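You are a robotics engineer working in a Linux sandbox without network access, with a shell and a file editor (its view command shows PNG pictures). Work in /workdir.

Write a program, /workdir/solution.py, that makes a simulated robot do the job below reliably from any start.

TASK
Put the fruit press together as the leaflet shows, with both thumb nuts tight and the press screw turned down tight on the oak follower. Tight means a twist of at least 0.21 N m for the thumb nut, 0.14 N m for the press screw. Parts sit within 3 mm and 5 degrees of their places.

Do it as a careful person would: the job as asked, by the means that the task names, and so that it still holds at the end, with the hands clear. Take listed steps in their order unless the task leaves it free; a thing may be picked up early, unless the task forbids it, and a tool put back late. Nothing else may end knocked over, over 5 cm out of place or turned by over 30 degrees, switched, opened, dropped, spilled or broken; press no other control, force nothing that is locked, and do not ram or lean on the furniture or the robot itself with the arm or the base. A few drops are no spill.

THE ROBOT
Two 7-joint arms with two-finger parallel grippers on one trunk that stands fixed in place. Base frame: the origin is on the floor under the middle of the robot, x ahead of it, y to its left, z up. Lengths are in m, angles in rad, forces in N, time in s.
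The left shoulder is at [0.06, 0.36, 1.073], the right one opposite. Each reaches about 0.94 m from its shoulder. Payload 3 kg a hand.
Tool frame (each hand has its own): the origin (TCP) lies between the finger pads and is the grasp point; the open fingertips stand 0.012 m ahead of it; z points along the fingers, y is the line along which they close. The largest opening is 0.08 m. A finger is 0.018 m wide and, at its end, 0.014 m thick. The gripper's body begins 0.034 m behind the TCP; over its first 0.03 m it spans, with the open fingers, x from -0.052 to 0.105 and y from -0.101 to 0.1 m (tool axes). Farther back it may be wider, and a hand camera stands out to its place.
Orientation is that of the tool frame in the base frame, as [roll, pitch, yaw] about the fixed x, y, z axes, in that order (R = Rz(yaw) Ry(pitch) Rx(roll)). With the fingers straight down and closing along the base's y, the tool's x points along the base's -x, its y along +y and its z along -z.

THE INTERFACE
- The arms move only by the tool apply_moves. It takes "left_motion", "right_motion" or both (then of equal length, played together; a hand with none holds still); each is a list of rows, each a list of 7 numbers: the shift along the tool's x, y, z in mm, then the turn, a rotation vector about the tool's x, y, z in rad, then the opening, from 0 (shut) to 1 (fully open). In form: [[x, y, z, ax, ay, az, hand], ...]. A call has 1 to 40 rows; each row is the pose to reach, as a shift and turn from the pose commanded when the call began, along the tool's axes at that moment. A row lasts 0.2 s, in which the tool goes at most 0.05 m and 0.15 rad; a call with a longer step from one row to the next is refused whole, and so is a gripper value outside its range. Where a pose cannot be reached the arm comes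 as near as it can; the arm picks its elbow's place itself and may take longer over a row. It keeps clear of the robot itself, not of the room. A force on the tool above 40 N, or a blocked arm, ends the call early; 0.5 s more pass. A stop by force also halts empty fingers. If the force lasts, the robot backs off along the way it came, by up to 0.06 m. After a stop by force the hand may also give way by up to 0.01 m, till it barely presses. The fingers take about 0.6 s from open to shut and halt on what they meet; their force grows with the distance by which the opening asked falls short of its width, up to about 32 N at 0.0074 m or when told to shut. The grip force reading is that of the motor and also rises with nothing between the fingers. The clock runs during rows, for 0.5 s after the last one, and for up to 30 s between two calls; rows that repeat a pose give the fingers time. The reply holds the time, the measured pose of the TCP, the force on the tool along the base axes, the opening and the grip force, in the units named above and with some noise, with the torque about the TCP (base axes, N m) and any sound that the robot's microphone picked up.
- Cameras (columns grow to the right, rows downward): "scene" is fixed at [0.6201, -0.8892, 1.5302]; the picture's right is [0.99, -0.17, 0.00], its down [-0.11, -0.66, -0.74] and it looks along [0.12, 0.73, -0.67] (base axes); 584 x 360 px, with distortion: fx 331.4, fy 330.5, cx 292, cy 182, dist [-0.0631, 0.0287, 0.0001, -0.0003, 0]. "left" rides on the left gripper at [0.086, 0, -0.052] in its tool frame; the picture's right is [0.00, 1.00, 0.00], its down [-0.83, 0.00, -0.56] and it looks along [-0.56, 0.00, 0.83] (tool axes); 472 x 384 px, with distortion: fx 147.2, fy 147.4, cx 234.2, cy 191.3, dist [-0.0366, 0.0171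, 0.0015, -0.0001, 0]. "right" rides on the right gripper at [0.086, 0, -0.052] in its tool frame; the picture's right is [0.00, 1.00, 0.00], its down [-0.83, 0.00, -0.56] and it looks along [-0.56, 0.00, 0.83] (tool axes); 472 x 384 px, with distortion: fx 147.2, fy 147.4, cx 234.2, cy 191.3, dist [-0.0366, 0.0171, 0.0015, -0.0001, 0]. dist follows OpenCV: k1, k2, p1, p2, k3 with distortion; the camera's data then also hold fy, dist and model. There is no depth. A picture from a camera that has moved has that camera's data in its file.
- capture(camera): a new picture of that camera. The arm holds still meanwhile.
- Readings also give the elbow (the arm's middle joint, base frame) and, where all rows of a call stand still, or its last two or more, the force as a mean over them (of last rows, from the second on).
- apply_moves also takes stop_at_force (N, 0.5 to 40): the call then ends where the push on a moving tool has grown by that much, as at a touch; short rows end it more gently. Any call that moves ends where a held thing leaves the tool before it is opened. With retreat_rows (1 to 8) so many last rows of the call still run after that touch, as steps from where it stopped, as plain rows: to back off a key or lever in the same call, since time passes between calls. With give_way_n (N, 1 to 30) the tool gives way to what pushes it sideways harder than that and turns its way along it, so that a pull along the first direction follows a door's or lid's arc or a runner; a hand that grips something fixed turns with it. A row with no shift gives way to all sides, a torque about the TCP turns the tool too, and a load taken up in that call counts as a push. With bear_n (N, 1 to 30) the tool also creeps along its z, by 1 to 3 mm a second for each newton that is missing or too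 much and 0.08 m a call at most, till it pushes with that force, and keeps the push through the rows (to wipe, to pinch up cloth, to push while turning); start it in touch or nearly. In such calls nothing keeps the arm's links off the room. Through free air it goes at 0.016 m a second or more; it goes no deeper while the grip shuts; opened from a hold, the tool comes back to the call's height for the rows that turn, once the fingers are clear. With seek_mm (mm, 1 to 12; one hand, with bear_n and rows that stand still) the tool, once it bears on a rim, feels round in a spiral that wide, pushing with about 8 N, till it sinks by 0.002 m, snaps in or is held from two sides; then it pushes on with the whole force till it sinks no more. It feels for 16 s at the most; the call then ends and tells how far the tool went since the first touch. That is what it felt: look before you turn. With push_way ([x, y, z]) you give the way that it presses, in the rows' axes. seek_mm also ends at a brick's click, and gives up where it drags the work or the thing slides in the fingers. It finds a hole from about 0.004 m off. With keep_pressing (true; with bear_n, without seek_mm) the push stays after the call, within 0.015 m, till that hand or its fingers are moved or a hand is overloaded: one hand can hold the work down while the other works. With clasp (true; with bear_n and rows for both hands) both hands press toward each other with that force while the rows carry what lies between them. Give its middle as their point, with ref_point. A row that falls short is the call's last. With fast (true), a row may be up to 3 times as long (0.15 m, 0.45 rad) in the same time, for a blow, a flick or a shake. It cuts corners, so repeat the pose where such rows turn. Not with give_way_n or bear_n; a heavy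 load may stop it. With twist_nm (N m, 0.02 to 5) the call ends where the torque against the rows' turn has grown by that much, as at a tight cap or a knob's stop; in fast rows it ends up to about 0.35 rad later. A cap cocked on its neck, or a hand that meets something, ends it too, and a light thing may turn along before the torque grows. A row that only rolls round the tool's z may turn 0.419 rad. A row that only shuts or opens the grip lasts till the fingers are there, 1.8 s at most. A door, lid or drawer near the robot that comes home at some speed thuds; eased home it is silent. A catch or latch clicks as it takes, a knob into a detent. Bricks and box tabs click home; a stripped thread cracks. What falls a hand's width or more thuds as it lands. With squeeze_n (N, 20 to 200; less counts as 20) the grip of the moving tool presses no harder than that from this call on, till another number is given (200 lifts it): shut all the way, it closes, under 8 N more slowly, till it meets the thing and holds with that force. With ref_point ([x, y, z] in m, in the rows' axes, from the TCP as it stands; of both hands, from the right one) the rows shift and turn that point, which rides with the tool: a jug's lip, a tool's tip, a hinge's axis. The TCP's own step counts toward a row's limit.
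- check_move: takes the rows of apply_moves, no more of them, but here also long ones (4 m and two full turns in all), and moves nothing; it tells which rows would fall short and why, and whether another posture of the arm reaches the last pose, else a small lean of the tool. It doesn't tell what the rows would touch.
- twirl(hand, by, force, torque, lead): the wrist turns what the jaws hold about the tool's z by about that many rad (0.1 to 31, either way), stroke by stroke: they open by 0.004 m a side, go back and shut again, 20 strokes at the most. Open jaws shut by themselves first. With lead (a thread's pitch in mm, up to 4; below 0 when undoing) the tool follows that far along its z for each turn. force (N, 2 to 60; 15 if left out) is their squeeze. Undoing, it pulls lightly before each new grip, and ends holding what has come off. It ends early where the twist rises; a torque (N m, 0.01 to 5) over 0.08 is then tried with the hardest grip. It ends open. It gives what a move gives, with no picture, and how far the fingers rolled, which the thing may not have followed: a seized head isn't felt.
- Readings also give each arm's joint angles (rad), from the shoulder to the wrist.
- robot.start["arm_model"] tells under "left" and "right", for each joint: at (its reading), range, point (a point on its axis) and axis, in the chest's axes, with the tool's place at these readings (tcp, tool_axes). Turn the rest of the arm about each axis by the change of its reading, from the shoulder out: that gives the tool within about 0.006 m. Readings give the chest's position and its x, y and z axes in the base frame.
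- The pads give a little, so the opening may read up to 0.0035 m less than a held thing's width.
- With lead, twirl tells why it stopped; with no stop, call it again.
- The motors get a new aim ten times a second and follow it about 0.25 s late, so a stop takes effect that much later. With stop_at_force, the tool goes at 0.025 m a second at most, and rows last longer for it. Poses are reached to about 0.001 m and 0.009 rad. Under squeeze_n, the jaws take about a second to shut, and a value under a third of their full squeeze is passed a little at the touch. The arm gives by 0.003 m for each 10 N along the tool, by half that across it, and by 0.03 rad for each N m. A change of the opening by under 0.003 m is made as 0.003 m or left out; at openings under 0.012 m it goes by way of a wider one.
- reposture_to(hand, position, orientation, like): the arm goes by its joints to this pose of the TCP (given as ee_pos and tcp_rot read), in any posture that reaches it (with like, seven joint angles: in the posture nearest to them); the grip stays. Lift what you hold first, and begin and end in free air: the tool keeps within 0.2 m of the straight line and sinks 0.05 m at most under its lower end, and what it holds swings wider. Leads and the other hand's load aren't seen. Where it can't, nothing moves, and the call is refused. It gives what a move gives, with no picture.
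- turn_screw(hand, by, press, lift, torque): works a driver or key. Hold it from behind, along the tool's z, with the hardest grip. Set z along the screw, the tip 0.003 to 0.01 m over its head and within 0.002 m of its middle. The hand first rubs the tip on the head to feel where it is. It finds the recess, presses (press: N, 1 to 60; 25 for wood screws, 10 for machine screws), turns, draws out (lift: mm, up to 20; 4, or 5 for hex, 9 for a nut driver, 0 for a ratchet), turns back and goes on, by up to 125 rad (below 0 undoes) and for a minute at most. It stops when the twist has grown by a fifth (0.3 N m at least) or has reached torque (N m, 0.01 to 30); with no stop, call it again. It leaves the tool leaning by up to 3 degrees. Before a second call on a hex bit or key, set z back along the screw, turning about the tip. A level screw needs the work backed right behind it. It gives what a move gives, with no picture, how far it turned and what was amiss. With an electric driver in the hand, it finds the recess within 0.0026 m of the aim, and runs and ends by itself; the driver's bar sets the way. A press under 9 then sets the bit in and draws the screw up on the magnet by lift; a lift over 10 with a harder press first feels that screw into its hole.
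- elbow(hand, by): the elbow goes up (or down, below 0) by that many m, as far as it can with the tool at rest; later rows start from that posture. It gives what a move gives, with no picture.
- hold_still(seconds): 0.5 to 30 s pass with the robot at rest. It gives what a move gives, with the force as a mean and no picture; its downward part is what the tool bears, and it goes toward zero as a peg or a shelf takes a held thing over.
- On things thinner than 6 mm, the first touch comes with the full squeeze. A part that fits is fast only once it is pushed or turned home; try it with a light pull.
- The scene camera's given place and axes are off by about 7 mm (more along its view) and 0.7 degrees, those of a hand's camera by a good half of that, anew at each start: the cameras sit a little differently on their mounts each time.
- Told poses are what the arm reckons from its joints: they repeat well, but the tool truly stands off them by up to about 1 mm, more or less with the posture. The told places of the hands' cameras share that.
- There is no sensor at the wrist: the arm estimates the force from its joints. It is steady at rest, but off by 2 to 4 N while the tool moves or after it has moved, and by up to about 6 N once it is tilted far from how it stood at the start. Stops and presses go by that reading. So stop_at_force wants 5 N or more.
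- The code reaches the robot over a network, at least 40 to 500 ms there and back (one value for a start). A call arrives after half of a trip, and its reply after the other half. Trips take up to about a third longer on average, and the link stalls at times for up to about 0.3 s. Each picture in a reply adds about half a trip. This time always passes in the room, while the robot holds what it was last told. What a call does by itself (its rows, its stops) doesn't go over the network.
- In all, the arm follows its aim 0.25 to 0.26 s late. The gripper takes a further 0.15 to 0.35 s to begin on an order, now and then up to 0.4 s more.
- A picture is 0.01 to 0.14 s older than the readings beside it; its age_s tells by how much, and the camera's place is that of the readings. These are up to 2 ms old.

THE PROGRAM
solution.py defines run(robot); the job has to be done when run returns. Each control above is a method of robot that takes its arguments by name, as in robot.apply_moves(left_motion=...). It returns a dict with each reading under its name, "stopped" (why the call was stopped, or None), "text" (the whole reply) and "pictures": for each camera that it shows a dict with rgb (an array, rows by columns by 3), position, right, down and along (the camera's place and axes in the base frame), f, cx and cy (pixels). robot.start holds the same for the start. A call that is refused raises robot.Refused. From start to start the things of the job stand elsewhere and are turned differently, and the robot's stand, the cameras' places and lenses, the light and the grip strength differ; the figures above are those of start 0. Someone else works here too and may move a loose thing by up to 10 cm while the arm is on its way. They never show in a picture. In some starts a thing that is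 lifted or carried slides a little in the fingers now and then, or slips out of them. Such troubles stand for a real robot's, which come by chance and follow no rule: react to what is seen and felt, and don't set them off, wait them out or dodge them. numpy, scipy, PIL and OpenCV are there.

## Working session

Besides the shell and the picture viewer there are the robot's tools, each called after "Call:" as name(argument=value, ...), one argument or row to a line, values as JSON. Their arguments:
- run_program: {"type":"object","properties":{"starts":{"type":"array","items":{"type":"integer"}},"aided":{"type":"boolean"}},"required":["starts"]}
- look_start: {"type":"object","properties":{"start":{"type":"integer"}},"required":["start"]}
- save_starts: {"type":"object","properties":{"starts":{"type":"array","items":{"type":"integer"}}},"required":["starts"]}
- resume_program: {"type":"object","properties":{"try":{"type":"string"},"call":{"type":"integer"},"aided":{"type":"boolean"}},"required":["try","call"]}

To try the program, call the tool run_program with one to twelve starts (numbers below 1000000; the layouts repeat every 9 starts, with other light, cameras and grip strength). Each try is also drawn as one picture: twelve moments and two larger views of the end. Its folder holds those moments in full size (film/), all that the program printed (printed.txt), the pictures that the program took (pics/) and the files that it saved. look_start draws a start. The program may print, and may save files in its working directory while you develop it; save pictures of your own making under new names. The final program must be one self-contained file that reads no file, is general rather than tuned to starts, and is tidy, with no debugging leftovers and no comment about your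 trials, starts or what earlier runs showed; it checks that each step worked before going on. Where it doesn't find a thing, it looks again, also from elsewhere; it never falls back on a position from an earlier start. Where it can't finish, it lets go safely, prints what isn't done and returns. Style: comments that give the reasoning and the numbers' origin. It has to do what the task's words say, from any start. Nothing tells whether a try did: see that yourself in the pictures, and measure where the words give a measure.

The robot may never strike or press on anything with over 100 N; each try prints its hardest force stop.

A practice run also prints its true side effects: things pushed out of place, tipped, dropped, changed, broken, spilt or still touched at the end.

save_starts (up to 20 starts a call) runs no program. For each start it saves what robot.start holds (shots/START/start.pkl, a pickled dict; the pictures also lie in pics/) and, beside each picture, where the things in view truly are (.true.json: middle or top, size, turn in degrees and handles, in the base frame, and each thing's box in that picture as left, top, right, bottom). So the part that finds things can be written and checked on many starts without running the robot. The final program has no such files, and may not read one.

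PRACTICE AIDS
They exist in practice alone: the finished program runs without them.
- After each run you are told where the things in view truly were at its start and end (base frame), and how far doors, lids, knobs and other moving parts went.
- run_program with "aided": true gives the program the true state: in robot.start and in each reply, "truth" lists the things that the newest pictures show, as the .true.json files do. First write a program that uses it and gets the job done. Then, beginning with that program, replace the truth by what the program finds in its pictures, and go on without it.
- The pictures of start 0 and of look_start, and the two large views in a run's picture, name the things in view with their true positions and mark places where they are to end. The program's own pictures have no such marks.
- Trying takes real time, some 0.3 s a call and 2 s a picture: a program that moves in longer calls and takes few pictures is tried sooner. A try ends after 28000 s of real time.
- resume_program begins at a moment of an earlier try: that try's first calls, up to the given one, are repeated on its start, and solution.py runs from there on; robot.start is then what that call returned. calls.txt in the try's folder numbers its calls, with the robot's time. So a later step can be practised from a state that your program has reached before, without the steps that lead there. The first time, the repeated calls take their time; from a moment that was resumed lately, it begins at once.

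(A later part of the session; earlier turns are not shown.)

```bash
cd /workdir; cat src/c_vision.py src/d_arm.py
```

```text
# ----------------------------------------------------------------------------------------------
# Seeing
# ----------------------------------------------------------------------------------------------

# Colours as log(R / G), log(G / B) and log brightness, less those of the bench: middles and half widths.
COLOURS = {RED: ((1.15, 0.07, -0.5), (0.7, 0.25, 2)), OAK: ((0.29, 0.38, 0), (0.15, 0.19, 1)),
           WALNUT: ((0.17, 0.19, -0.4), (0.11, 0.13, 0.9)), BRASS: ((0.27, 0.85, -0.2), (0.2, 0.48, 1.2)),
           PALE: ((0.05, 0.06, 0.45), (0.12, 0.12, 0.48)), BLACK: ((0.04, 0.02, -0.9), (0.13, 0.13, 0.62)),
           GREY: ((0, 0, -0.1), (0.09, 0.09, 0.6))}
FOUND = 0.3  # a part that is there scores 0.4 to 0.8, anything else under 0.2 as a rule


class Eye:
    """A hand camera: how it truly sits on its mount, and what the bench's grey looks like to it."""

    def __init__(self):
        self.correction = np.eye(4)
        self.grey = None


class View:
    """One picture, freed of distortion, with its edge and colour maps."""

    def __init__(self, picture, eye, hand):
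        self.eye, self.hand = eye, hand
        self.told = frame(picture['position'])
        self.told[:3, :3] = Rotation.from_matrix(np.c_[picture['right'], picture['down'], picture['along']]).as_matrix()
        self.focal = np.array([picture['f'], picture.get('fy', picture['f'])])
        self.centre = np.array([picture['cx'], picture['cy']])
        lens = np.array([[self.focal[0], 0, self.centre[0]], [0, self.focal[1], self.centre[1]], [0, 0, 1]])
        self.size = np.array(picture['rgb'].shape[1::-1])
        maps = cv2.initUndistortRectifyMap(lens, np.array(picture.get('dist', [0.0] * 5), float), None, lens,
                                           tuple(int(n) for n in self.size), cv2.CV_32FC1)
        image = cv2.remap(picture['rgb'].astype(np.float32), *maps, cv2.INTER_CUBIC, borderMode=cv2.BORDER_REPLICATE)
        # Lower down the picture shows only the gripper's body.
        self.size[1] = self.centre[1] + 0.75 * self.focal[1]
        self.image = image[:self.size[1]].clip(0, 255)
        self.slope_u, self.slope_v = (cv2.Scharr(self.image, -1, *way) / 32 for way in ((1, 0), (0, 1)))
        # The way of each edge as a doubled angle; the strength levels off above the grain's.
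        uu, vv, uv = ((a * b).mean(2) for a, b in ((self.slope_u,) * 2, (self.slope_v,) * 2, (self.slope_u, self.slope_v)))
        total = uu + vv
        self.ways = np.dstack([uu - vv, 2 * uv]) / (total + 9 + 3 * np.median(total))[..., None]
        self.colours = self.colour_maps()

    def colour_maps(self):
        light = np.log(cv2.GaussianBlur(self.image, (0, 0), 0.7) + 6)
        level = light.mean(2)
        tint = np.dstack([light[..., :2] - light[..., 1:], level])
        if self.eye.grey is None:
            # The bench is the commonest grey in a first view from above.
            greys = tint[:int(0.8 * len(tint))].reshape(-1, 3)
            self.eye.grey = np.median(greys[np.abs(greys[:, :2]).max(1) < 0.25], 0)
        maps = [1 / (1 + (((tint - self.eye.grey - middle) / width) ** 2).sum(2) ** 2)
                for middle, width in COLOURS.values()]
        maps.append(np.clip((cv2.GaussianBlur(level, (0, 0), 4) - level) / 0.2, 0, 1))
        return [m.astype(np.float32) for m in maps]

    @property
    def pose(self):
        return self.told @ self.eye.correction

    def pixels(self, points):
        """Where points in the camera's axes show, and whether they are in the picture."""
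        depth = np.maximum(points[..., 2:], 1e-3)
        pixels = points[..., :2] / depth * self.focal + self.centre
        return pixels, (depth[..., 0] > 0.01) & ((pixels > 6) & (pixels < self.size - 7)).all(-1)

    @staticmethod
    def across(points, tangents):
        """Unit normals, in the picture, of edges given in the camera's axes."""
        way = unit(tangents[..., :2] * points[..., 2:] - points[..., :2] * tangents[..., 2:])
        return np.stack([-way[..., 1], way[..., 0]], -1)

    def visible(self, thing, others):
        """The edges and colour spots of a thing that nothing known hides, in the thing's own axes."""
        eye = (inverse(thing.pose) @ self.pose)[:3, 3]
        edges, spots = thing.shape.outline(eye, self.focal[0]), thing.shape.spots
        points = np.vstack([edges[:, :3], spots[:, :3]])
        seen = self.pixels(carry(inverse(self.pose) @ thing.pose, points))[1]
        seen[seen] = ~thing.shape.hides(points[seen], eye, -0.0005)
        for other in [self.hand, *others]:
            if other is not thing:
                into = inverse(other.pose)
                seen[seen] = ~other.shape.hides(carry(into @ thing.pose, points[seen]), (into @ self.pose)[:3, 3], 0.001)
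        return edges[seen[:len(edges)]], spots[seen[len(edges):]]

    def evidence(self, edges, spots, poses):
        """For many poses of a thing: the sums of edge and of colour agreement, and their counts."""
        into = (inverse(self.pose) @ poses).astype(np.float32)
        turn, shift = into[:, :3, :3].transpose(0, 2, 1), into[:, None, :3, 3]
        sums = np.zeros((4, len(poses)))
        if len(edges):
            points = edges[:, :3].astype(np.float32) @ turn + shift
            pixels, inside = self.pixels(points)
            u, v = np.moveaxis(self.across(points, edges[:, 3:6].astype(np.float32) @ turn), -1, 0)
            ways = lookup(self.ways, pixels)
            sums[0] = ((ways[..., 0] * (u * u - v * v) + ways[..., 1] * 2 * u * v) * inside).sum(1)
            sums[1] = inside.sum(1)
        for colour in np.unique(spots[:, 3]):
            pixels, inside = self.pixels(spots[spots[:, 3] == colour, :3].astype(np.float32) @ turn + shift)
            sums[2] += (lookup(self.colours[int(colour)], pixels) * inside).sum(1)
            sums[3] += inside.sum(1)
        return sums

    def find_edges(self, edges, pose, reach):
        """Looks across each edge for the picture's own: the pixels found, their normals and weights."""
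        into = inverse(self.pose) @ pose
        points = carry(into, edges[:, :3])
        pixels, _ = self.pixels(points)
        normals = self.across(points, edges[:, 3:6] @ into[:3, :3].T)
        dark = np.sign(((self.pixels(points + 1e-4 * edges[:, 6:] @ into[:3, :3].T)[0] - pixels) * normals).sum(1))
        steps = np.arange(-reach - 0.25, reach + 0.3, 0.25)
        line = pixels[:, None] + steps[:, None] * normals[:, None]
        slope = (lookup(self.slope_u, line, cv2.INTER_CUBIC) * normals[:, :1, None]
                 + lookup(self.slope_v, line, cv2.INTER_CUBIC) * normals[:, 1:, None])
        strength = np.where(dark[:, None] == 0, length(slope), -dark[:, None] * slope.sum(2) / np.sqrt(3))
        before, middle, after = strength[:, :-2], strength[:, 1:-1], strength[:, 2:]
        merit = np.where((middle >= before) & (middle > after), middle, 0) * np.exp(-(steps[1:-1] / reach) ** 2)
        best = np.arange(len(edges)), merit.argmax(1)
        bend = np.minimum(before[best] - 2 * middle[best] + after[best], -1e-6)
        offsets = steps[1:-1][best[1]] + 0.125 * np.clip((before[best] - after[best]) / bend, -1, 1)
        # Slopes under 4 grey levels a pixel are grain; from 16 on an edge counts in full.
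        weights = np.where(merit[best] > 0, np.clip((middle[best] - 4) / 12, 0, 1), 0)
        return pixels + offsets[:, None] * normals, normals, weights


def lookup(image, pixels, how=cv2.INTER_LINEAR):
    return cv2.remap(image, np.clip(pixels, -9, 9999).astype(np.float32), None, how)


def scores(views, samples, poses):
    """How well the pictures bear out each pose, from 0 to 1: edge agreement, scaled by that of colour."""
    result = []
    for chunk in np.array_split(poses, len(poses) // 2000 + 1):
        edge, edge_count, colour, colour_count = sum(view.evidence(*sample, chunk) for view, sample in zip(views, samples))
        # The added counts keep a few lucky points from passing for a whole part.
        result.append(edge / (edge_count + 5) * (0.3 + 0.7 * (colour + 0.5) / (colour_count + 1)))
    return np.concatenate(result)


def score(views, thing, others):
    return scores(views, [view.visible(thing, others) for view in views], thing.pose[None])[0]


def fit(views, thing, others, spread, pivot=None, eye_spread=(0,) * 6, reaches=(3, 2, 1.5, 1.5)):
    """Moves a thing till its edges lie on those of the pictures, and returns its pose.

    spread: how far it may plausibly shift and turn, in the axes of pivot; 0 holds that freedom.
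    eye_spread: the same for the camera on its mount, which is then corrected along with it.
    """
    pivot = frame(thing.place) if pivot is None else pivot
    spread = np.r_[spread, eye_spread]
    eye, start = views[0].eye, views[0].eye.correction
    change, pose = np.zeros(12), thing.pose
    others = [other for other in others if other is not thing]
    for reach in reaches:
        samples = [view.visible(thing.at(pose), others)[0] for view in views]
        found = [(view, edges[:, :3], *view.find_edges(edges, pose, reach))
                 for view, edges in zip(views, samples) if len(edges)]
        for _ in range(4):
            # Gauss-Newton steps in units of the spread; an edge is taken to be good to a pixel.
            normal, pull = np.eye(12), -change / np.maximum(spread, 1e-9)
            for view, points, pixels, normals, weights in found:
                into = inverse(view.pose)
                points = carry(into @ pose, points)
                misses = ((view.pixels(points)[0] - pixels) * normals).sum(1)
                slope = normals * view.focal / points[:, 2:]
                slope = np.c_[slope, -(slope * points[:, :2]).sum(1) / points[:, 2]]
                axes, origin = (into @ pivot)[:3, :3], carry(into @ pivot, change[:3])
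                rates = np.c_[slope @ axes, np.cross(points - origin, slope) @ axes, -slope, -np.cross(points, slope)] * spread
                weights = weights / (1 + (misses / (0.3 * reach)) ** 2)
                normal += rates.T @ (rates * weights[:, None])
                pull -= rates.T @ (misses * weights)
            change += np.linalg.solve(normal, pull) * spread
            pose = pivot @ frame(change[:3], turn=change[3:6]) @ inverse(pivot) @ thing.pose
            eye.correction = start @ frame(change[6:9], turn=change[9:])
    return pose


def variants(pose, pivot, *ranges):
    """A pose moved by all combinations of six ranges of shifts and turns in the axes of pivot."""
    changes = np.stack(np.meshgrid(*ranges, indexing='ij'), -1).reshape(-1, 6)
    moves = np.tile(np.eye(4), (len(changes), 1, 1))
    moves[:, :3, :3], moves[:, :3, 3] = Rotation.from_rotvec(changes[:, 3:]).as_matrix(), changes[:, :3]
    return pivot @ moves @ (inverse(pivot) @ pose)


def span(half, step):
    count = int(round(half / step))
    return step * np.arange(-count, count + 1)


def match(views, thing, others, shift, turn, step=0.002):
    """The best pose of a thing on its support within a shift and a turn of where it is, and its score."""
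    middle = thing.skin.mean(0)
    size = length((thing.skin - middle)[:, :2]).max()
    poses = variants(thing.pose, frame(middle), span(shift, step), span(shift, step), [0], [0], [0],
                     span(turn, 1.5 * step / size))
    marks = scores(views, [view.visible(thing, others) for view in views], poses)
    return poses[marks.argmax()], marks.max()


def settle(views, thing, others, shift, turn):
    """Like match, but to a fraction of a pixel."""
    pose, _ = match(views, thing, others, shift, turn)
    pose = fit(views, thing.at(pose), others, (0.003, 0.003, 0, 0, 0, 0.2 * turn))
    return pose, score(views, thing.at(pose), others)


def search(views, thing, others, middle, half, turn):
    """Looks for a thing all over a piece of the bench; returns its best pose and the score.

    turn: how far, either way, it may be turned from how it stands now.
    Its colours, on a coarse grid, pick the places at which its edges are then tried.
    """
    step, size = 0.008, length(thing.shape.skin - thing.shape.skin.mean(0)).max()
    yaw_step = min(0.3, 2 * step / size)
    start = shifted(thing.pose, (middle - thing.skin.mean(0)) * (1, 1, 0))
    poses = variants(start, frame(middle), span(half[0], step), span(half[1], step), [0], [0], [0], span(turn, yaw_step))
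    # Each of its colours has to show, so their shares are multiplied.
    spots = thing.shape.spots[~thing.shape.hides(thing.shape.spots[:, :3], thing.pose[2, :3], -0.0005)]
    marks = np.ones(len(poses))
    for colour in set(spots[:, 3]) - {HOLE}:
        sample = np.random.default_rng(0).permutation(spots[spots[:, 3] == colour])[:20]
        for chunk in np.array_split(np.arange(len(poses)), len(poses) // 20000 + 1):
            *_, agreement, count = sum(view.evidence([], sample, poses[chunk]) for view in views)
            marks[chunk] *= 0.1 + agreement / (count + 0.3 * len(sample))
    anchors = carry(inverse(start), middle + circle(0.5 * size * (turn > 0), count=2))
    ends = anchors @ poses[:, :3, :3].transpose(0, 2, 1) + poses[:, None, :3, 3]
    taken = [other.skin[:, :2] for other in others if other is not thing]
    if taken:
        room = 0.3 * np.ptp(thing.shape.skin, axis=0)[:2].min()
        marks[cKDTree(np.vstack(taken)).query(ends.mean(1)[:, :2], distance_upper_bound=room)[0] < room] = 0
    found = []
    for _ in range(20):
        best = marks.argmax()
        found.append(match(views, thing.at(poses[best]), others, 1.6 * step, yaw_step * (turn > 0), 0.003))
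        marks[length(ends - ends[best]).max(1) < 2.6 * step] = 0
    found.sort(key=lambda hit: -hit[1])
    return max((settle(views, thing.at(pose), others, 0.006, 0.1 * (turn > 0)) for pose, _ in found[:4]), key=lambda hit: hit[1])


# ----------------------------------------------------------------------------------------------
# The arms. A stance is [x, y, z, yaw, lean toward x, lean toward y]: unlike a pose, it tells which
# way round the wrist is wound. At yaw 0 the camera is on the robot's side of the fingers.
# ----------------------------------------------------------------------------------------------

FULL_OPENING, FINGERTIP = 0.08, 0.012


class Mishap(Exception):
    """Something went wrong that another attempt may mend."""


class Trouble(Exception):
    """The job cannot be finished."""


def tool_pose(stance):
    return frame(stance[:3], turn=(stance[5], -stance[4], 0)) @ frame(yaw=stance[3]) @ FINGERS_DOWN


def stance_of(pose, near_yaw):
    fingers = pose[:3, 2]
    lean = unit(fingers[:2]) * np.arctan2(length(fingers[:2]), -fingers[2])
    yaw = bearing(-(frame(turn=(-lean[1], lean[0], 0)) @ pose)[:3, 0])
    return np.r_[pose[:3, 3], yaw + TURN * np.round((near_yaw - yaw) / TURN), lean]


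def raised(stance, by):
    return stance + np.r_[0, 0, by, 0, 0, 0]


def between(start, end, step):
    """The stances of the rows from one stance to another; a row may turn by 0.15 rad at most."""
    change = end - start
    count = int(np.ceil(max(length(change[:3]) / step, (abs(change[3]) + length(change[4:])) / 0.14, 1)))
    return [start + change * k / count for k in range(1, count + 1)]


class Arm:
    """One arm, its camera, and the part that it holds."""

    def __init__(self, robot, side):
        self.robot, self.side, self.reply = robot, side, robot.start
        self.sign = 1 if side == 'left' else -1
        self.shoulder = np.add(robot.start['chest position'], (0.06, 0.36 * self.sign, 0))
        self.eye = Eye()
        self.opening = min(self.width, FULL_OPENING)
        self.load = None  # the part in the fingers, with its pose in the tool frame
        self.load_width = 0.0
        self.adopt_reading()

    @property
    def pose(self):
        turn = Rotation.from_euler('xyz', self.reply[f'{self.side}_tcp_rot']).as_rotvec()
        return frame(self.reply[f'{self.side}_ee_pos'], turn=turn)

    @property
    def width(self):
        return self.reply[f'{self.side}_gripper_width']

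    @property
    def drift(self):
        """How far the tool stands from where it was told to."""
        return stance_of(self.pose, self.aim[3]) - self.aim

    def adopt_reading(self):
        """Rows count from the pose last commanded, which is kept in aim; after a halt that is the pose read."""
        wrist = self.reply[f'{self.side}_joint angles'][6]
        self.aim = stance_of(self.pose, self.azimuth(self.pose[:3, 3]) + self.sign * wrist)

    def azimuth(self, place):
        return bearing(place[:3] - self.shoulder)

    def distance(self, place):
        return length((place[:3] - self.shoulder)[:2])

    def easy_yaw(self, place):
        """The yaw at which the last joint is in the middle of its range of 2.86 rad either way."""
        return self.azimuth(place) - self.sign * TURN / 8

    def stance_for(self, pose):
        return stance_of(pose, self.easy_yaw(pose[:3, 3]))

    def knuckle(self, pose):
        """The pose of the sixth joint: 0.207 m behind the TCP, and 0.088 m aside toward the shoulder."""
        wrist, fingers = pose[:3, 3] - 0.207 * pose[:3, 2], pose[:3, 2]
        axis = unit(np.cross(fingers, self.shoulder - wrist))
        aside = np.cross(axis, fingers)
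        return np.vstack([np.c_[fingers, aside, axis, wrist + 0.088 * aside], [0, 0, 0, 1]])

    def slack(self, pose):
        """The reach to spare: stretched, the arm holds that joint 0.719 m out, of which 0.01 m are not used."""
        return 0.709 - length(self.knuckle(pose)[:3, 3] - self.shoulder)

    def within_reach(self, stance):
        """The stance, drawn toward the shoulder as far as need be."""
        for _ in range(4):
            short = max(0.0, -self.slack(tool_pose(stance)))
            stance = stance - np.r_[short * heading(self.azimuth(stance)), 0, 0, 0]
        return stance

    def play(self, stances, **options):
        """Plays rows through these stances; returns why they were stopped, or None."""
        while stances:
            # A call takes 40 rows, and a rotation vector tells less than half a turn.
            turned = [abs(s[3] - self.aim[3]) + length(s[4:] - self.aim[4:]) for s in stances[:40]]
            count = next((k for k, turn in enumerate(turned) if turn > 2.8), len(turned))
            moves = [inverse(tool_pose(self.aim)) @ tool_pose(stance) for stance in stances[:count]]
            rows = [np.r_[1000 * move[:3, 3], Rotation.from_matrix(move[:3, :3]).as_rotvec(),
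                          self.opening / FULL_OPENING].tolist() for move in moves]
            self.reply = self.robot.apply_moves(**{f'{self.side}_motion': rows}, **options)
            stopped, start = self.reply['stopped'], self.aim
            self.aim, stances = stances[count - 1], stances[count:]
            if stopped and "row's line" in stopped:
                way = unit((self.aim - start)[:3])
                self.aim = self.aim + np.r_[way * (way @ self.drift[:3]), 0, 0, 0]
            elif stopped:
                self.adopt_reading()
            if self.load and self.width < self.load_width - 0.005:
                name, self.load = self.load.name, None
                raise Mishap(f'the {name} slipped out of the fingers')
            if stopped:
                return stopped
        return None

    def go(self, *path, step=0.04):
        """Moves through free air; the repeated last row lets the arm settle for a picture."""
        stances = [self.aim]
        for stance in path:
            stances += between(stances[-1], stance, step)
        stopped = self.play(stances[1:] + stances[-1:])
        if stopped:
            raise Mishap(f'the {self.side} hand was stopped on its way: {stopped}')
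        if length(self.drift[:3]) > 0.002 or length(self.drift[3:]) > 0.02:
            self.adopt_reading()

    def feel(self, goal, *careful, force=7):
        """Goes down till it touches or arrives; tells whether it touched. A stop comes 0.25 s late, so within
        4 mm of the heights given as careful the rows are 1.5 mm long, which adds 6 N at most."""
        stances, start = [], self.aim
        drop, gone = start[2] - goal[2], 0.0
        while gone < drop:
            near = any(-0.004 < start[2] - gone - height < 0.008 for height in careful)
            gone = min(drop, gone + (0.0015 if near else 0.005))
            stances.append(start + (goal - start) * gone / drop)
        return self.play(stances, stop_at_force=force) is not None

    def rub(self, shift):
        """Moves sideways while bearing down with 8 N."""
        down = (-tool_pose(self.aim)[2, :3]).tolist()
        self.play([self.aim] * 4 + between(self.aim, self.aim + np.r_[shift, 0, 0, 0], 0.003), bear_n=8, push_way=down)
        self.adopt_reading()

    def set_fingers(self, opening):
        self.opening = opening
        self.play([self.aim])

    def twirl(self, kind, by):
        """Screws in what is between the fingers, which end open; tells whether it became tight."""
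        self.load = None
        self.reply = self.robot.twirl(hand=self.side, by=by, force=20, torque=kind.torque, lead=kind.lead)
        self.opening = min(self.width, FULL_OPENING)
        self.adopt_reading()
        return 'torque asked for' in (self.reply['stopped'] or '')

    def look(self):
        picture = self.robot.capture(camera=self.side)['pictures'][self.side]
        return View(picture, self.eye, Thing('fingers', finger_shape(self.width), self.pose))
```

```bash
cd /workdir; cat src/e_bench.py
```

```text
# ----------------------------------------------------------------------------------------------
# The bench and what stands on it
# ----------------------------------------------------------------------------------------------

# Where parts wait in their holders: name of the part and its pose on the holder.
BERTHS = {'rack': [('stave', frame((*slot, RACK_FLOOR))) for slot in RACK_SLOTS],
          'stand': [('sleeve', frame((x, 0, STAND_TOP))) for x in STAND_PEGS] + [('press screw', frame((STAND_SCREW, 0, 0)))]}
SHAPES = {'base': BASE, 'rack': RACK, 'stand': STAND, **{name: kind.shape for name, kind in KINDS.items()}}
# How far a search has to turn each of them to meet all its looks.
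TURNS = {'base': TURN / 2, 'rack': TURN / 4, 'stand': TURN / 2, 'crossbar': TURN / 4, 'stave': TURN / 4, 'press screw': TURN / 12}


class Bench:
    """All that is known of the work place."""

    def __init__(self):
        self.height = 0.74  # a usual bench; only the first search relies on it
        self.things = []
        self.front = None  # a pose on the front edge, with x pointing across the bench
        self.ends = None  # how far along that edge the bench has been seen

    def named(self, name):
        return [thing for thing in self.things if thing.name == name]

    @property
    def base(self):
        return self.named('base')[0]

    def loose(self, name):
        return [thing for thing in self.named(name) if thing not in self.base.riders]

    def holder_of(self, part):
        return next((thing for thing in self.things if part in thing.riders), None)

    def apart_from(self, thing):
        return [other for other in self.things if other is not thing and other not in thing.riders]

    def add(self, thing, holder=None):
        self.things.append(thing)
        if holder:
            holder.riders.append(thing)
        return thing

    def remove(self, thing):
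        for rider in list(thing.riders):
            self.remove(rider)
        if self.holder_of(thing):
            self.holder_of(thing).riders.remove(thing)
        self.things.remove(thing)

    def set_height(self, height):
        for thing in self.things:
            thing.pose = shifted(thing.pose, (height - self.height) * UP)
        self.height = height

    def points(self):
        return np.vstack([thing.skin for thing in self.things] + [[[0, 0, self.height]]])

    def find(self, name, views, middle, half):
        """Looks for one more thing of this name standing on the bench; a holder is taken to be full."""
        thing = Thing(name, SHAPES[name], frame(self.height * UP))
        thing.riders = [Thing(part, SHAPES[part], thing.pose @ berth) for part, berth in BERTHS.get(name, [])]
        pose, mark = search(views, thing.laden(), self.things, middle, half, TURNS.get(name, 0))
        if mark < FOUND:
            return None
        thing = self.add(Thing(name, thing.shape, pose))
        self.take_stock(thing, views)
        return thing

    def take_stock(self, holder, views):
        """Sees which berths of a holder are taken."""
        for rider in list(holder.riders):
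            self.remove(rider)
        for part, berth in BERTHS.get(holder.name, []):
            self.add(Thing(part, SHAPES[part], holder.pose @ berth), holder)
        for rider in list(holder.riders):
            if match(views, rider, self.things, 0.002, TURN / 12 * (rider.name == 'press screw'), 0.001)[1] < 0.6 * FOUND:
                self.remove(rider)

    def follow(self, thing, views):
        """Looks for a thing and its riders within the 0.1 m by which someone may move it."""
        whole, others, turn = thing.laden(), self.apart_from(thing), TURNS.get(thing.name, 0)
        pose, mark = max(settle(views, whole, others, 0.008, min(turn, 0.1)),
                         search(views, whole, others, whole.skin.mean(0), (0.13, 0.13), turn), key=lambda hit: hit[1])
        if mark > FOUND:
            thing.move_to(pose)
        return mark > FOUND

    def find_front(self, views):
        """The bench's front edge: its wooden trim is 0.025 m wide, and behind that the grey begins."""
        xs, ys = np.arange(0.4, 0.9, 0.004), self.base.place[1] + span(0.65, 0.025)
        grid = np.dstack([*np.meshgrid(xs, ys), np.full((len(ys), len(xs)), self.height)])
        grey = np.zeros(grid.shape[:2], bool)
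        for view in views:
            pixels, inside = view.pixels(carry(inverse(view.pose), grid))
            grey |= inside & (lookup(view.colours[GREY], pixels) > 0.5)
        runs = grey[:, :-2] & grey[:, 1:-1] & grey[:, 2:]
        slope, start = siegelslopes(xs[runs.argmax(1)][runs.any(1)], ys[runs.any(1)])
        self.front = frame((start - 0.025, 0, self.height), -np.arctan(slope))
        self.ends = ys[runs.any(1) & (abs(xs[runs.argmax(1)] - start - slope * ys) < 0.02)][[0, -1]]

    def depth(self, points):
        """How far points lie behind the front edge."""
        return carry(inverse(self.front), points)[..., 0]

    def free_places(self, part, near):
        """Upright poses for a part with room round it, the nearest first. They keep to the bench's
        first 0.33 m, where the parts lie; farther back stand the leaflet and whatever else."""
        others = cKDTree(np.vstack([thing.skin[:, :2] for thing in self.apart_from(part)]))
        poses = variants(self.front, self.front, np.arange(0.06, 0.3, 0.03), np.arange(*self.ends + (0.08, -0.08), 0.03),
                         [0], [0], [0], (0, TURN / 4) if part.name in ('stave', 'crossbar') else [0])
        for pose in sorted(poses, key=lambda pose: length(pose[:3, 3] - near)):
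            skin = carry(pose, part.shape.skin[::3])
            if 0.02 < self.depth(skin).min() and self.depth(skin).max() < 0.33 and others.query(skin[:, :2])[0].min() > 0.03:
                yield pose


# ----------------------------------------------------------------------------------------------
# Choosing grips
# ----------------------------------------------------------------------------------------------

class Site:
    """Rates the poses of one hand at a spot to which it comes straight down."""

    def __init__(self, arm, bench, place, rise, part=None, opening=None):
        self.arm, self.bench, self.rise = arm, bench, rise
        self.body_points = self.swept(bench.points(), place, 0.3)
        self.fingers = finger_shape(opening) if opening else None
        if opening:
            self.finger_points = self.swept(np.vstack([thing.skin for thing in bench.apart_from(part)]), place, 0.15)

    def swept(self, points, place, radius):
        """What the hand passes on its way down is in its way as if it reached down to the bench."""
        points = points[length((points - place)[:, :2]) < radius]
        points = np.vstack([points - drop * UP for drop in np.arange(0, 0.13, 0.02)])
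        points = points[points[:, 2] > self.bench.height + 0.005]
        return points[np.unique(np.round(points / (0.003, 0.003, 0.005)), axis=0, return_index=True)[1]]

    def rate(self, pose):
        """Up to 1 for room round the hand, up to 0.5 for reach to spare, less for a wound wrist; -inf if unfit."""
        stance = self.arm.stance_for(pose)
        twist = abs(stance[3] - self.arm.easy_yaw(stance))
        slack = min(self.arm.slack(pose), self.arm.slack(shifted(pose, self.rise * UP)))
        if slack < 0 or twist > 2.5:
            return -np.inf
        room = min(0.02, carry(pose, BODY.skin)[:, 2].min() - self.bench.height)
        room = BODY.gap(carry(inverse(pose), self.body_points), room)
        room = KNUCKLES[self.arm.side].gap(carry(inverse(self.arm.knuckle(pose)), self.body_points), room)
        if self.fingers:
            room = min(room, 2 * self.fingers.gap(carry(inverse(pose), self.finger_points), 0.01))
        return 1.3 - 0.006 / room + min(slack, 0.025) / 0.05 - 0.03 * twist ** 2 if room > 0.003 else -np.inf


def best_of(options, rate):
    marks = [rate(option) for option in options]
    return options[int(np.argmax(marks))], max(marks)


@dataclass
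class Plan:
    mark: float = -np.inf
    arm: Arm = None
    part: Thing = None
    grip: np.ndarray = None
    seat: np.ndarray = None

    def __bool__(self):
        return bool(np.isfinite(self.mark))


def plan_grip(arm, bench, part, seat, last, entry):
    """The best grip with which this arm can take a part and lower it from entry to last over a seat.

    The part is symmetric, so only the hand's lean and offset have to be the same at both ends;
    the plan's seat is turned as it suits the hand there.
    """
    kind = KINDS[part.name]
    source = Site(arm, bench, part.place, 0.05, part, kind.opening)
    target = Site(arm, bench, seat[:3, 3], entry - last + 0.018)
    best = Plan()
    for lean in sorted({sign * lean for lean in kind.leans for sign in (1, -1)}, key=abs):
        # No grip rates over 3, so the search ends when the lean alone costs more than is to be won.
        if best.mark > 3 - 1.5 * abs(lean):
            break
        for offset in kind.offsets:
            grips = [grip_on(kind, yaw, lean, offset) for yaw in kind.yaws]
            first, first_mark = best_of(grips, lambda grip: source.rate(part.pose @ grip))
            if np.isfinite(first_mark):
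                second, second_mark = best_of(grips, lambda grip: target.rate(shifted(seat, last * UP) @ grip))
                mark = first_mark + second_mark - 1.5 * abs(lean)
                if mark > best.mark:
                    best = Plan(mark, arm, part, first, seat @ second @ inverse(first))
    return best
```

```bash
cd /workdir; cat src/f_job.py
```

```text
# ----------------------------------------------------------------------------------------------
# The job
# ----------------------------------------------------------------------------------------------

# Where a part is tried, one after the other, if it comes down on a rim: the pictures are good to about 1 mm.
TRIES = np.vstack([np.zeros((2, 3)), circle(0.0009, count=6), circle(0.0018, count=10, phase=0.3)])


class Job:
    def __init__(self, robot):
        self.arms = [Arm(robot, 'left'), Arm(robot, 'right')]
        self.bench = Bench()
        self.busy = None  # the arm that is over the bench; the other one is parked
        self.trail = []  # the places at which the part in hand has been
        self.steps = [('find the parts and draw the base within reach of both hands', self.prepare)]
        for name in 'drain disc', 'stave', 'hoop', 'follower', 'sleeve', 'crossbar', 'thumb nut', 'press screw':
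            count = len(KINDS[name].seats)
            self.steps += [(f'put in {name} {k + 1} of {count}', partial(self.install, name, k + 1)) for k in range(count)]
            if KINDS[name].lead:
                self.steps += [(f'tighten {name} {k + 1} of {count}', partial(self.tighten, name, k)) for k in range(count)]

    def work(self):
        while self.steps:
            task, step = self.steps[0]
            for _ in range(8):
                try:
                    step()
                    break
                except Mishap as mishap:
                    print(f'{task}: {mishap}')
            else:
                raise Trouble('eight attempts have failed')
            self.steps.pop(0)

    # Getting about

    def nearest_first(self, place):
        return sorted(self.arms, key=lambda arm: arm.distance(place))

    def travel(self, arm, goal):
        if self.busy not in (arm, None):
            self.park(self.busy)
        self.busy = arm
        self.cross(arm, goal)

    def park(self, arm):
        self.cross(arm, np.r_[0.5, 0.5 * arm.sign, self.bench.height + 0.31, 0, 0, 0])

    def cross(self, arm, goal):
        """Straight up, over all that stands near the way with 0.025 m to spare, and straight down."""
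        solid = np.vstack([BODY.skin, FINGERTIP * UP] + ([arm.load.skin] if arm.load else []))
        points, start, level = self.bench.points(), arm.aim, 0.0
        for stance in [start, *between(start, goal, 0.04)]:
            top = points[length((points - stance[:3])[:, :2]) < 0.18, 2].max(initial=self.bench.height)
            level = max(level, top + 0.025 + stance[2] - carry(tool_pose(stance), solid)[:, 2].min())
        climb, drop = max(0, level - start[2]), max(0, level - goal[2])
        corners = [start, raised(start, min(climb, 0.012)), raised(start, climb), raised(goal, drop), goal]
        path = [stance for a, b in zip(corners, corners[1:]) if length(b - a) for stance in between(a, b, 0.036)]
        arm.go(*(arm.within_reach(stance) for stance in path[:-1]), goal, step=0.048)

    def look_round(self, place):
        """Looks at a place from three sides in turn, and gives the pictures so far after each."""
        arm, views = self.nearest_first(place)[0], []
        for turn in 0.7, -0.7, -2.1:
            yaw = arm.easy_yaw(place) + arm.sign * turn
            if not arm.load:
                arm.opening = FULL_OPENING
            self.travel(arm, arm.within_reach(np.r_[(place - 0.02 * heading(yaw))[:2], self.bench.height + 0.25, yaw, 0, 0]))
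            views.append(arm.look())
            yield views

    # Making ready

    def prepare(self):
        self.bench = bench = Bench()
        overviews = []
        for arm in self.arms:
            arm.opening = FULL_OPENING
            arm.go(raised(arm.aim, max(0, bench.height + 0.25 - arm.aim[2])), np.r_[0.62, 0.36 * arm.sign, bench.height + 0.31, 0, 0, 0])
            overviews.append(arm.look())
        if not bench.find('base', overviews, np.array([0.76, 0, 0]), (0.22, 0.35)):
            next(self.look_round(np.array([0.76, 0, 0])))
            raise Mishap('the base is not to be seen')
        bench.find_front(overviews)
        self.park(self.arms[1])
        sights = {}
        for arm in self.arms:
            sights[arm] = self.sight_base(arm)
            self.travel(arm, np.r_[0.76, bench.base.place[1] + 0.38 * arm.sign, bench.height + 0.26, 0, 0, 0])
            overviews.append(arm.look())
        arm = self.nearest_first(bench.base.place)[0]
        self.touch_well(arm)
        for views in sights.values():
            self.calibrate(views, 0)
        middle = carry(bench.front, (0.19, bench.base.place[1], 0))
        for name in 'rack', 'rack', 'stand', 'hoop', 'drain disc', 'follower', 'crossbar', 'thumb nut', 'thumb nut':
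            bench.find(name, overviews, middle, (0.24, 0.6))
        self.draw_base(arm)

    def sight_base(self, arm):
        """Four pictures of the base, with the hand turned and leant, show how its camera sits."""
        base, views = self.bench.base, []
        ahead = arm.azimuth(base.place)
        for turn, lean, back in (1.2, 0.3, 0.03), (0, 0, 0.07), (-1.4, 0, 0.06), (0, -0.25, 0.1):
            place = base.place - back * heading(ahead) + 0.255 * UP
            self.travel(arm, arm.within_reach(np.r_[place, ahead + arm.sign * turn, lean * heading(ahead)[:2]]))
            views.append(arm.look())
        base.pose = match(views, base, [], 0.02, 0.1)[0]
        self.calibrate(views, 0.01)
        if min(score([view], base, []) for view in views) < 1.4 * FOUND:
            arm.eye.correction = np.eye(4)
            raise Mishap('the pictures of the base do not agree')
        return views

    def calibrate(self, views, height_spread):
        """The spreads of the camera are those that the task gives for a hand camera."""
        base = self.bench.base
        base.pose = fit(views, base, [], (0.01, 0.01, height_spread, 0, 0, 0.05),
                        eye_spread=(0.005, 0.005, 0.007, 0.008, 0.008, 0.008), reaches=(8, 6, 4, 3, 2, 1.5, 1.5))
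        self.bench.height = base.place[2]

    def touch_well(self, arm):
        """Pictures give the height to 2 mm, a touch of the well's floor to a fraction of that."""
        base = self.bench.base
        arm.opening = 0.0
        floor = np.r_[base.place + (-0.03, 0, WELL_FLOOR + FINGERTIP), np.arctan(base.pose[1, 0] / base.pose[0, 0]), 0, 0]
        self.travel(arm, raised(floor, 0.035))
        if not arm.feel(raised(floor, -0.008), floor[2], floor[2] - 0.005) or abs(arm.pose[2, 3] - floor[2]) > 0.006:
            raise Mishap('the floor of the base is not where the pictures show it')
        self.bench.set_height(self.bench.height + arm.pose[2, 3] - floor[2])
        arm.go(np.r_[floor[:2], arm.pose[2, 3] + 0.005, floor[3:]])

    def draw_base(self, arm):
        """With the fingers in the well, slides the base till each hand can stand upright over its axis.

        That is so within 0.77 m of the shoulder. The feet, 0.084 m long either way, stay on the bench.
        """
        bench, base = self.bench, self.bench.base
        others = cKDTree(np.vstack([thing.skin for thing in bench.apart_from(base)] + [np.zeros(3)]))

        def worth(shift):
            room = min(others.query(base.skin[::3] + share * shift, distance_upper_bound=0.02)[0].min() for share in (0.3, 0.6, 1))
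            if shift.any() and (bench.depth(base.place + shift) < 0.095 or room < 0.008):
                return -np.inf
            return -max(0.72, *(each.distance(base.place + shift) for each in self.arms)) - 0.1 * length(shift)

        shift, _ = best_of([np.array([-x, x * slant, 0]) for x in np.arange(0, 0.2, 0.01) for slant in (0, -0.15, 0.15)], worth)
        if shift.any():
            # The fingers meet the wall 0.046 m from the axis, and under the 30 N of the pull they lag by 0.01 m.
            start = np.r_[(base.place + 0.036 * unit(shift))[:2], arm.aim[2:]]
            end = start + np.r_[shift + 0.02 * unit(shift), 0, 0, 0]
            arm.go(start)
            arm.play(between(start, end, 0.0018))
            arm.go(arm.aim - np.r_[0.03 * unit(shift), 0, 0, 0], step=0.01)
            base.pose = shifted(base.pose, np.r_[(arm.aim - start)[:2], 0] + 0.01 * unit(shift))
        arm.go(raised(arm.aim, 0.1))
        arm.set_fingers(FULL_OPENING)
        if not bench.follow(base, [arm.look()]):
            raise Mishap('the base is not to be seen after the pull')

    # Finding and taking a part

    def seek(self, name):
        """Looks for a missing part: first where it has been, then along the bench."""
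        bench = self.bench
        sweep = [carry(bench.front, (0.18, bench.base.place[1] + y, 0)) for y in (0.45, 0.2, -0.2, -0.45)]
        for place in self.trail + sweep:
            for views in self.look_round(place):
                for holder in bench.named('rack') + bench.named('stand'):
                    if name in dict(BERTHS[holder.name]) and length((holder.place - place)[:2]) < 0.2 and bench.follow(holder, views):
                        bench.take_stock(holder, views)
                near = [part for part in bench.loose(name) if length((part.place - place)[:2]) < 0.2]
                if len(bench.named(name)) >= len(KINDS[name].seats) or bench.find(name, views, place, (0.18, 0.18)):
                    return
        if not bench.loose(name):
            raise Trouble(f'no {name} is to be seen')

    def plan_seat(self, part, seat):
        kind = KINDS[part.name]
        plans = (plan_grip(arm, self.bench, part, seat, kind.last, kind.entry) for arm in self.nearest_first(part.place))
        return next(filter(None, plans), Plan())

    def choose(self, part):
        """The plan that brings a part to a free seat: to the one that suits it best as against the
        part that lies farthest from it, which is likely the other arm's."""
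        bench, base = self.bench, self.bench.base
        taken = [rider.place for rider in base.riders if rider.name == part.name]
        seats = [seat for seat in base.pose @ KINDS[part.name].seats if all(length((place - seat[:3, 3])[:2]) > 0.01 for place in taken)]
        rival = max(bench.loose(part.name), key=lambda other: length(other.place - part.place))
        plans = [plan for plan in (self.plan_seat(part, seat) for seat in seats) if plan]
        if self.nearest_first(rival.place) == self.nearest_first(part.place):
            # The tightest seat is best filled while its neighbours are empty.
            return min(plans, key=lambda plan: plan.mark, default=Plan())
        return max(plans, key=lambda plan: plan.mark - max(-3, self.plan_seat(rival, plan.seat).mark), default=Plan())

    def bring_nearer(self, part):
        """Puts a part that no one grip brings to its seat down where one does, or drags it into reach."""
        bench = self.bench
        for arm in self.nearest_first(part.place):
            if plan_grip(arm, bench, part, part.pose, 0, 0):
                for pose in islice(bench.free_places(part, 0.8 * part.place + 0.2 * arm.shoulder), 40):
                    plan = plan_grip(arm, bench, part, pose, 0, 0)
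                    if plan and self.choose(part.at(pose)):
                        self.take(arm, part, plan.grip)
                        return self.set_down(arm, plan.seat)
        return self.drag(part)

    def drag(self, part):
        """Draws a part 0.04 m nearer with the shut fingers on its near edge: rubber grips better than the bench."""
        bench, arm = self.bench, self.nearest_first(part.place)[0]
        ahead = arm.azimuth(part.place)
        skin = part.skin
        edge = skin[skin @ heading(ahead) < (skin @ heading(ahead)).min() + 0.022]
        spot = np.r_[edge[:, :2].mean(0), edge[:, 2].max()]
        site = Site(arm, bench, spot, 0.05, part, 1e-6)
        others = cKDTree(np.vstack([thing.skin for thing in bench.apart_from(part)]))
        shifts = [shift for shift in -0.04 * heading(ahead + np.array([0, 0.5, -0.5, 0.9, -0.9])) if others.query(skin + shift)[0].min() > 0.008]
        poses = [frame(spot + 0.009 * abs(np.sin(lean)) * UP, ahead) @ frame(turn=(0, -lean, 0)) @ frame(yaw=yaw) @ FINGERS_DOWN @ frame(-FINGERTIP * UP)
                 for lean in np.arange(0, 0.8, 0.05) for yaw in (0, TURN / 2)]
        for shift in shifts:
            pose, mark = best_of(poses, lambda pose: site.rate(pose) + site.rate(shifted(pose, shift)))
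            if np.isfinite(mark):
                stance, arm.opening = arm.stance_for(pose), 0.0
                self.travel(arm, raised(stance, 0.04))
                self.check_place(arm, part)
                arm.feel(raised(stance, -0.003), stance[2])
                arm.rub(shift)
                arm.go(raised(arm.aim, 0.05))
                part.pose = shifted(part.pose, shift)
                if not bench.follow(part, [arm.look()]):
                    bench.remove(part)
                return
        raise Trouble(f'the {part.name} is out of reach')

    def check_place(self, arm, part):
        pose, mark = settle([arm.look()], part, self.bench.things, 0.008, min(TURNS.get(part.name, 0), 0.55))
        if mark < FOUND:
            self.bench.remove(part)
            raise Mishap(f'the {part.name} is no longer where it was')
        part.pose = pose

    def take(self, arm, part, grip):
        """Looks at a part from just above, grips it and checks the grip."""
        bench, kind = self.bench, KINDS[part.name]
        arm.opening = kind.opening
        stance = arm.stance_for(part.pose @ grip)
        clear = part.skin[:, 2].max() + FINGERTIP + 0.005 - stance[2]
        self.travel(arm, raised(stance, clear + 0.02))
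        self.check_place(arm, part)
        stance = stance_of(part.pose @ grip, arm.aim[3]) - arm.drift
        arm.go(raised(stance, clear))
        if arm.feel(stance, force=10) and arm.pose[2, 3] > stance[2] + 0.003:
            arm.go(raised(stance, clear))
            raise Mishap(f'the fingers met something on their way to the {part.name}')
        arm.set_fingers(0.0)
        if abs(arm.width - kind.width) > 0.004:
            arm.set_fingers(kind.opening)
            raise Mishap(f'the fingers did not close on the {part.name}')
        bench.remove(part)
        arm.load, arm.load_width = part.at(inverse(grip)), arm.width

    # Putting a part in

    def measure(self, arm):
        """One picture shows how the part sits in the fingers and where the base stands. As both come
        from the same picture, what is left of the camera's and the arm's errors drops out."""
        views, bench, base = [arm.look()], self.bench, self.bench.base
        held = arm.load.at(arm.pose @ arm.load.pose)
        # Between two flat pads a part can only slide along them and turn about their middle.
        pads = arm.pose @ frame(0.006 * UP)
        poses = variants(held.pose, pads, span(0.008, 0.001), [0], span(0.014, 0.001), [0], span(0.2, 0.0125), [0])
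        slid = poses[scores(views, [views[0].visible(held, bench.things)], poses).argmax()]
        poses = [fit(views, held.at(pose), bench.things, (0.0007, 0.0003, 0.0005, 0.004, 0.015, 0.003), pads) for pose in (held.pose, slid)]
        marks = [score(views, held.at(pose), bench.things) for pose in poses]
        held.pose = poses[int(marks[1] > marks[0] + 0.06)]
        arm.load.pose = inverse(arm.pose) @ held.pose
        pose, mark = settle(views, base, bench.things + [held], 0.004, 0.03)
        if mark > FOUND:
            base.move_to(pose)
        elif not bench.follow(base, views):
            raise Mishap('the base is not to be seen')

    def lower(self, arm, seat):
        """Brings the part in hand over its seat and lets it down till the other parts guide it."""
        kind, base = KINDS[arm.load.name], self.bench.base

        def stance(height, aside=0):
            return arm.stance_for(shifted(base.pose @ seat, height * UP + aside) @ inverse(arm.load.pose))

        def height():
            return (arm.pose @ arm.load.pose - base.pose @ seat)[2, 3]

        self.trail.append((base.pose @ seat)[:3, 3])
        self.travel(arm, stance(kind.entry + 0.018))
        tries = list(TRIES)
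        while tries:
            self.measure(arm)
            drift = arm.drift
            start = min(height(), kind.entry + 0.006)
            # A stave halts once more over its socket, for a picture from close by.
            goal = kind.mouth + 0.006 if start > kind.mouth + 0.03 else kind.last - 0.003
            arm.go(stance(start, tries[0]) - drift)
            touched = arm.feel(stance(goal, tries[0]) - drift, *(stance(level)[2] for level in (kind.entry, kind.mouth, kind.last)))
            if height() < kind.guided:
                return
            if touched or goal < kind.mouth:
                arm.go(raised(arm.aim, max(kind.mouth - height(), 0) + 0.006))
                tries.pop(0)
        raise Mishap(f'the {arm.load.name} does not go in')

    def let_go(self, arm):
        kind, arm.load = KINDS[arm.load.name], None
        arm.set_fingers(kind.opening)

    def set_down(self, arm, pose):
        part, stance = arm.load.at(pose), arm.stance_for(pose @ inverse(arm.load.pose))
        self.trail.insert(0, part.place)
        self.travel(arm, raised(stance, 0.02))
        arm.feel(raised(stance, -0.005), stance[2])
        self.let_go(arm)
        self.bench.add(part)

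    def empty_hands(self):
        """Sets what a hand still holds down on a free place of the bench."""
        for arm in self.arms:
            if arm.load:
                for pose in islice(self.bench.free_places(arm.load, arm.aim[:3]), 60):
                    site = Site(arm, self.bench, pose[:3, 3], 0.02)
                    poses = [pose @ frame(yaw=yaw - KINDS[arm.load.name].yaws[0]) for yaw in KINDS[arm.load.name].yaws]
                    pose, mark = best_of(poses, lambda pose: site.rate(pose @ inverse(arm.load.pose)))
                    if mark > 0:
                        self.set_down(arm, pose)
                        break
                else:
                    raise Trouble(f'there is no room to put the {arm.load.name} down')

    def inspect(self, arm, part):
        """Lifts the open fingers off a part and sees how far it stands over its seat; None if it isn't there."""
        kind, bench = KINDS[part.name], self.bench
        arm.go(arm.within_reach(raised(arm.aim, 0.04)))
        views = [arm.look()]
        poses = variants(part.pose, frame(part.place), span(0.002, 0.001), span(0.002, 0.001),
                         np.arange(0, kind.mouth + 0.002, 0.001), [0], [0], span(TURN / 12 * (part.name == 'press screw'), 0.05))
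        marks = scores(views, [views[0].visible(part, bench.things)], poses) - 10 * length((poses[:, :2, 3] - part.place[:2]))
        seen = part.at(fit(views, part.at(poses[marks.argmax()]), bench.apart_from(part), (0.0005, 0.0005, 0.002, 0.01, 0.01, 0.02)))
        if score(views, seen, bench.apart_from(part)) < 0.8 * FOUND:
            return None
        return seen

    def install(self, name, count):
        """Sees to it that this many parts of a kind sit on the base."""
        bench, kind = self.bench, KINDS[name]
        self.empty_hands()
        if len(bench.named(name)) < len(kind.seats):
            self.seek(name)
        part = max(bench.loose(name), key=lambda part: part.place[1])
        self.trail = [part.place]
        plan = self.choose(part)
        if not plan:
            self.bring_nearer(part)
            raise Mishap(f'the {name} had to be brought nearer first')
        arm, seat = plan.arm, inverse(bench.base.pose) @ plan.seat
        self.take(arm, part, plan.grip)
        self.lower(arm, seat)
        if kind.lead and length(arm.aim[4:]) < 0.05:
            arm.twirl(kind, TURN / 2)  # half a turn makes the thread take
        else:
            self.let_go(arm)
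        part.pose = bench.base.pose @ seat
        seen = self.inspect(arm, part)
        if not seen:
            raise Mishap(f'the {name} is not on its seat')
        bench.add(part, bench.base)
        if kind.lead:
            part.pose = seen.pose
        self.trail = []

    def tighten(self, name, index):
        bench, kind = self.bench, KINDS[name]
        part = [rider for rider in bench.base.riders if rider.name == name][index]
        arm = self.nearest_first(part.place)[0]
        site = Site(arm, bench, part.place, 0.03)
        grip, mark = best_of([grip_on(kind, yaw, 0, 0) for yaw in kind.yaws], lambda grip: site.rate(part.pose @ grip))
        if not np.isfinite(mark):
            raise Trouble(f'no hand can stand upright over the {name}')
        arm.opening = kind.opening
        self.travel(arm, raised(arm.stance_for(part.pose @ grip), 0.03))
        views = [arm.look()]
        pose, mark = settle(views, part, bench.things, 0.004, TURNS.get(name, 0))
        if mark < FOUND:
            bench.follow(bench.base, views)
            raise Mishap(f'the {name} is no longer where it was')
        # The fingertips keep 1 mm more from the bar than from the bench, as the tool may outrun the thread.
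        stance = raised(stance_of(pose @ grip, arm.aim[3]) - arm.drift, 0.001)
        arm.go(raised(stance, 0.024))
        arm.feel(stance, force=10)
        # A call turns for about three turns. A second stop shows that the first was no snag.
        tight = any(arm.twirl(kind, 20) and arm.twirl(kind, 1) for _ in range(6))
        part.pose = shifted(pose, (bench.height + kind.seats[0][2, 3] - pose[2, 3]) * UP)
        seen = self.inspect(arm, part)
        down = seen and seen.place[2] < part.place[2] + 0.0025
        part.pose = seen.pose if seen else part.pose
        if not (tight and down):
            raise Mishap(f'the {name} is not tight on its seat')

    def clear_away(self):
        for arm in self.arms:
            if not arm.load:
                self.park(arm)


def run(robot):
    job = Job(robot)
    try:
        job.work()
    except (Trouble, robot.Refused) as trouble:
        print(f'Stopped: {trouble}. Not done: ' + '; '.join(task for task, _ in job.steps))
    job.clear_away()
```

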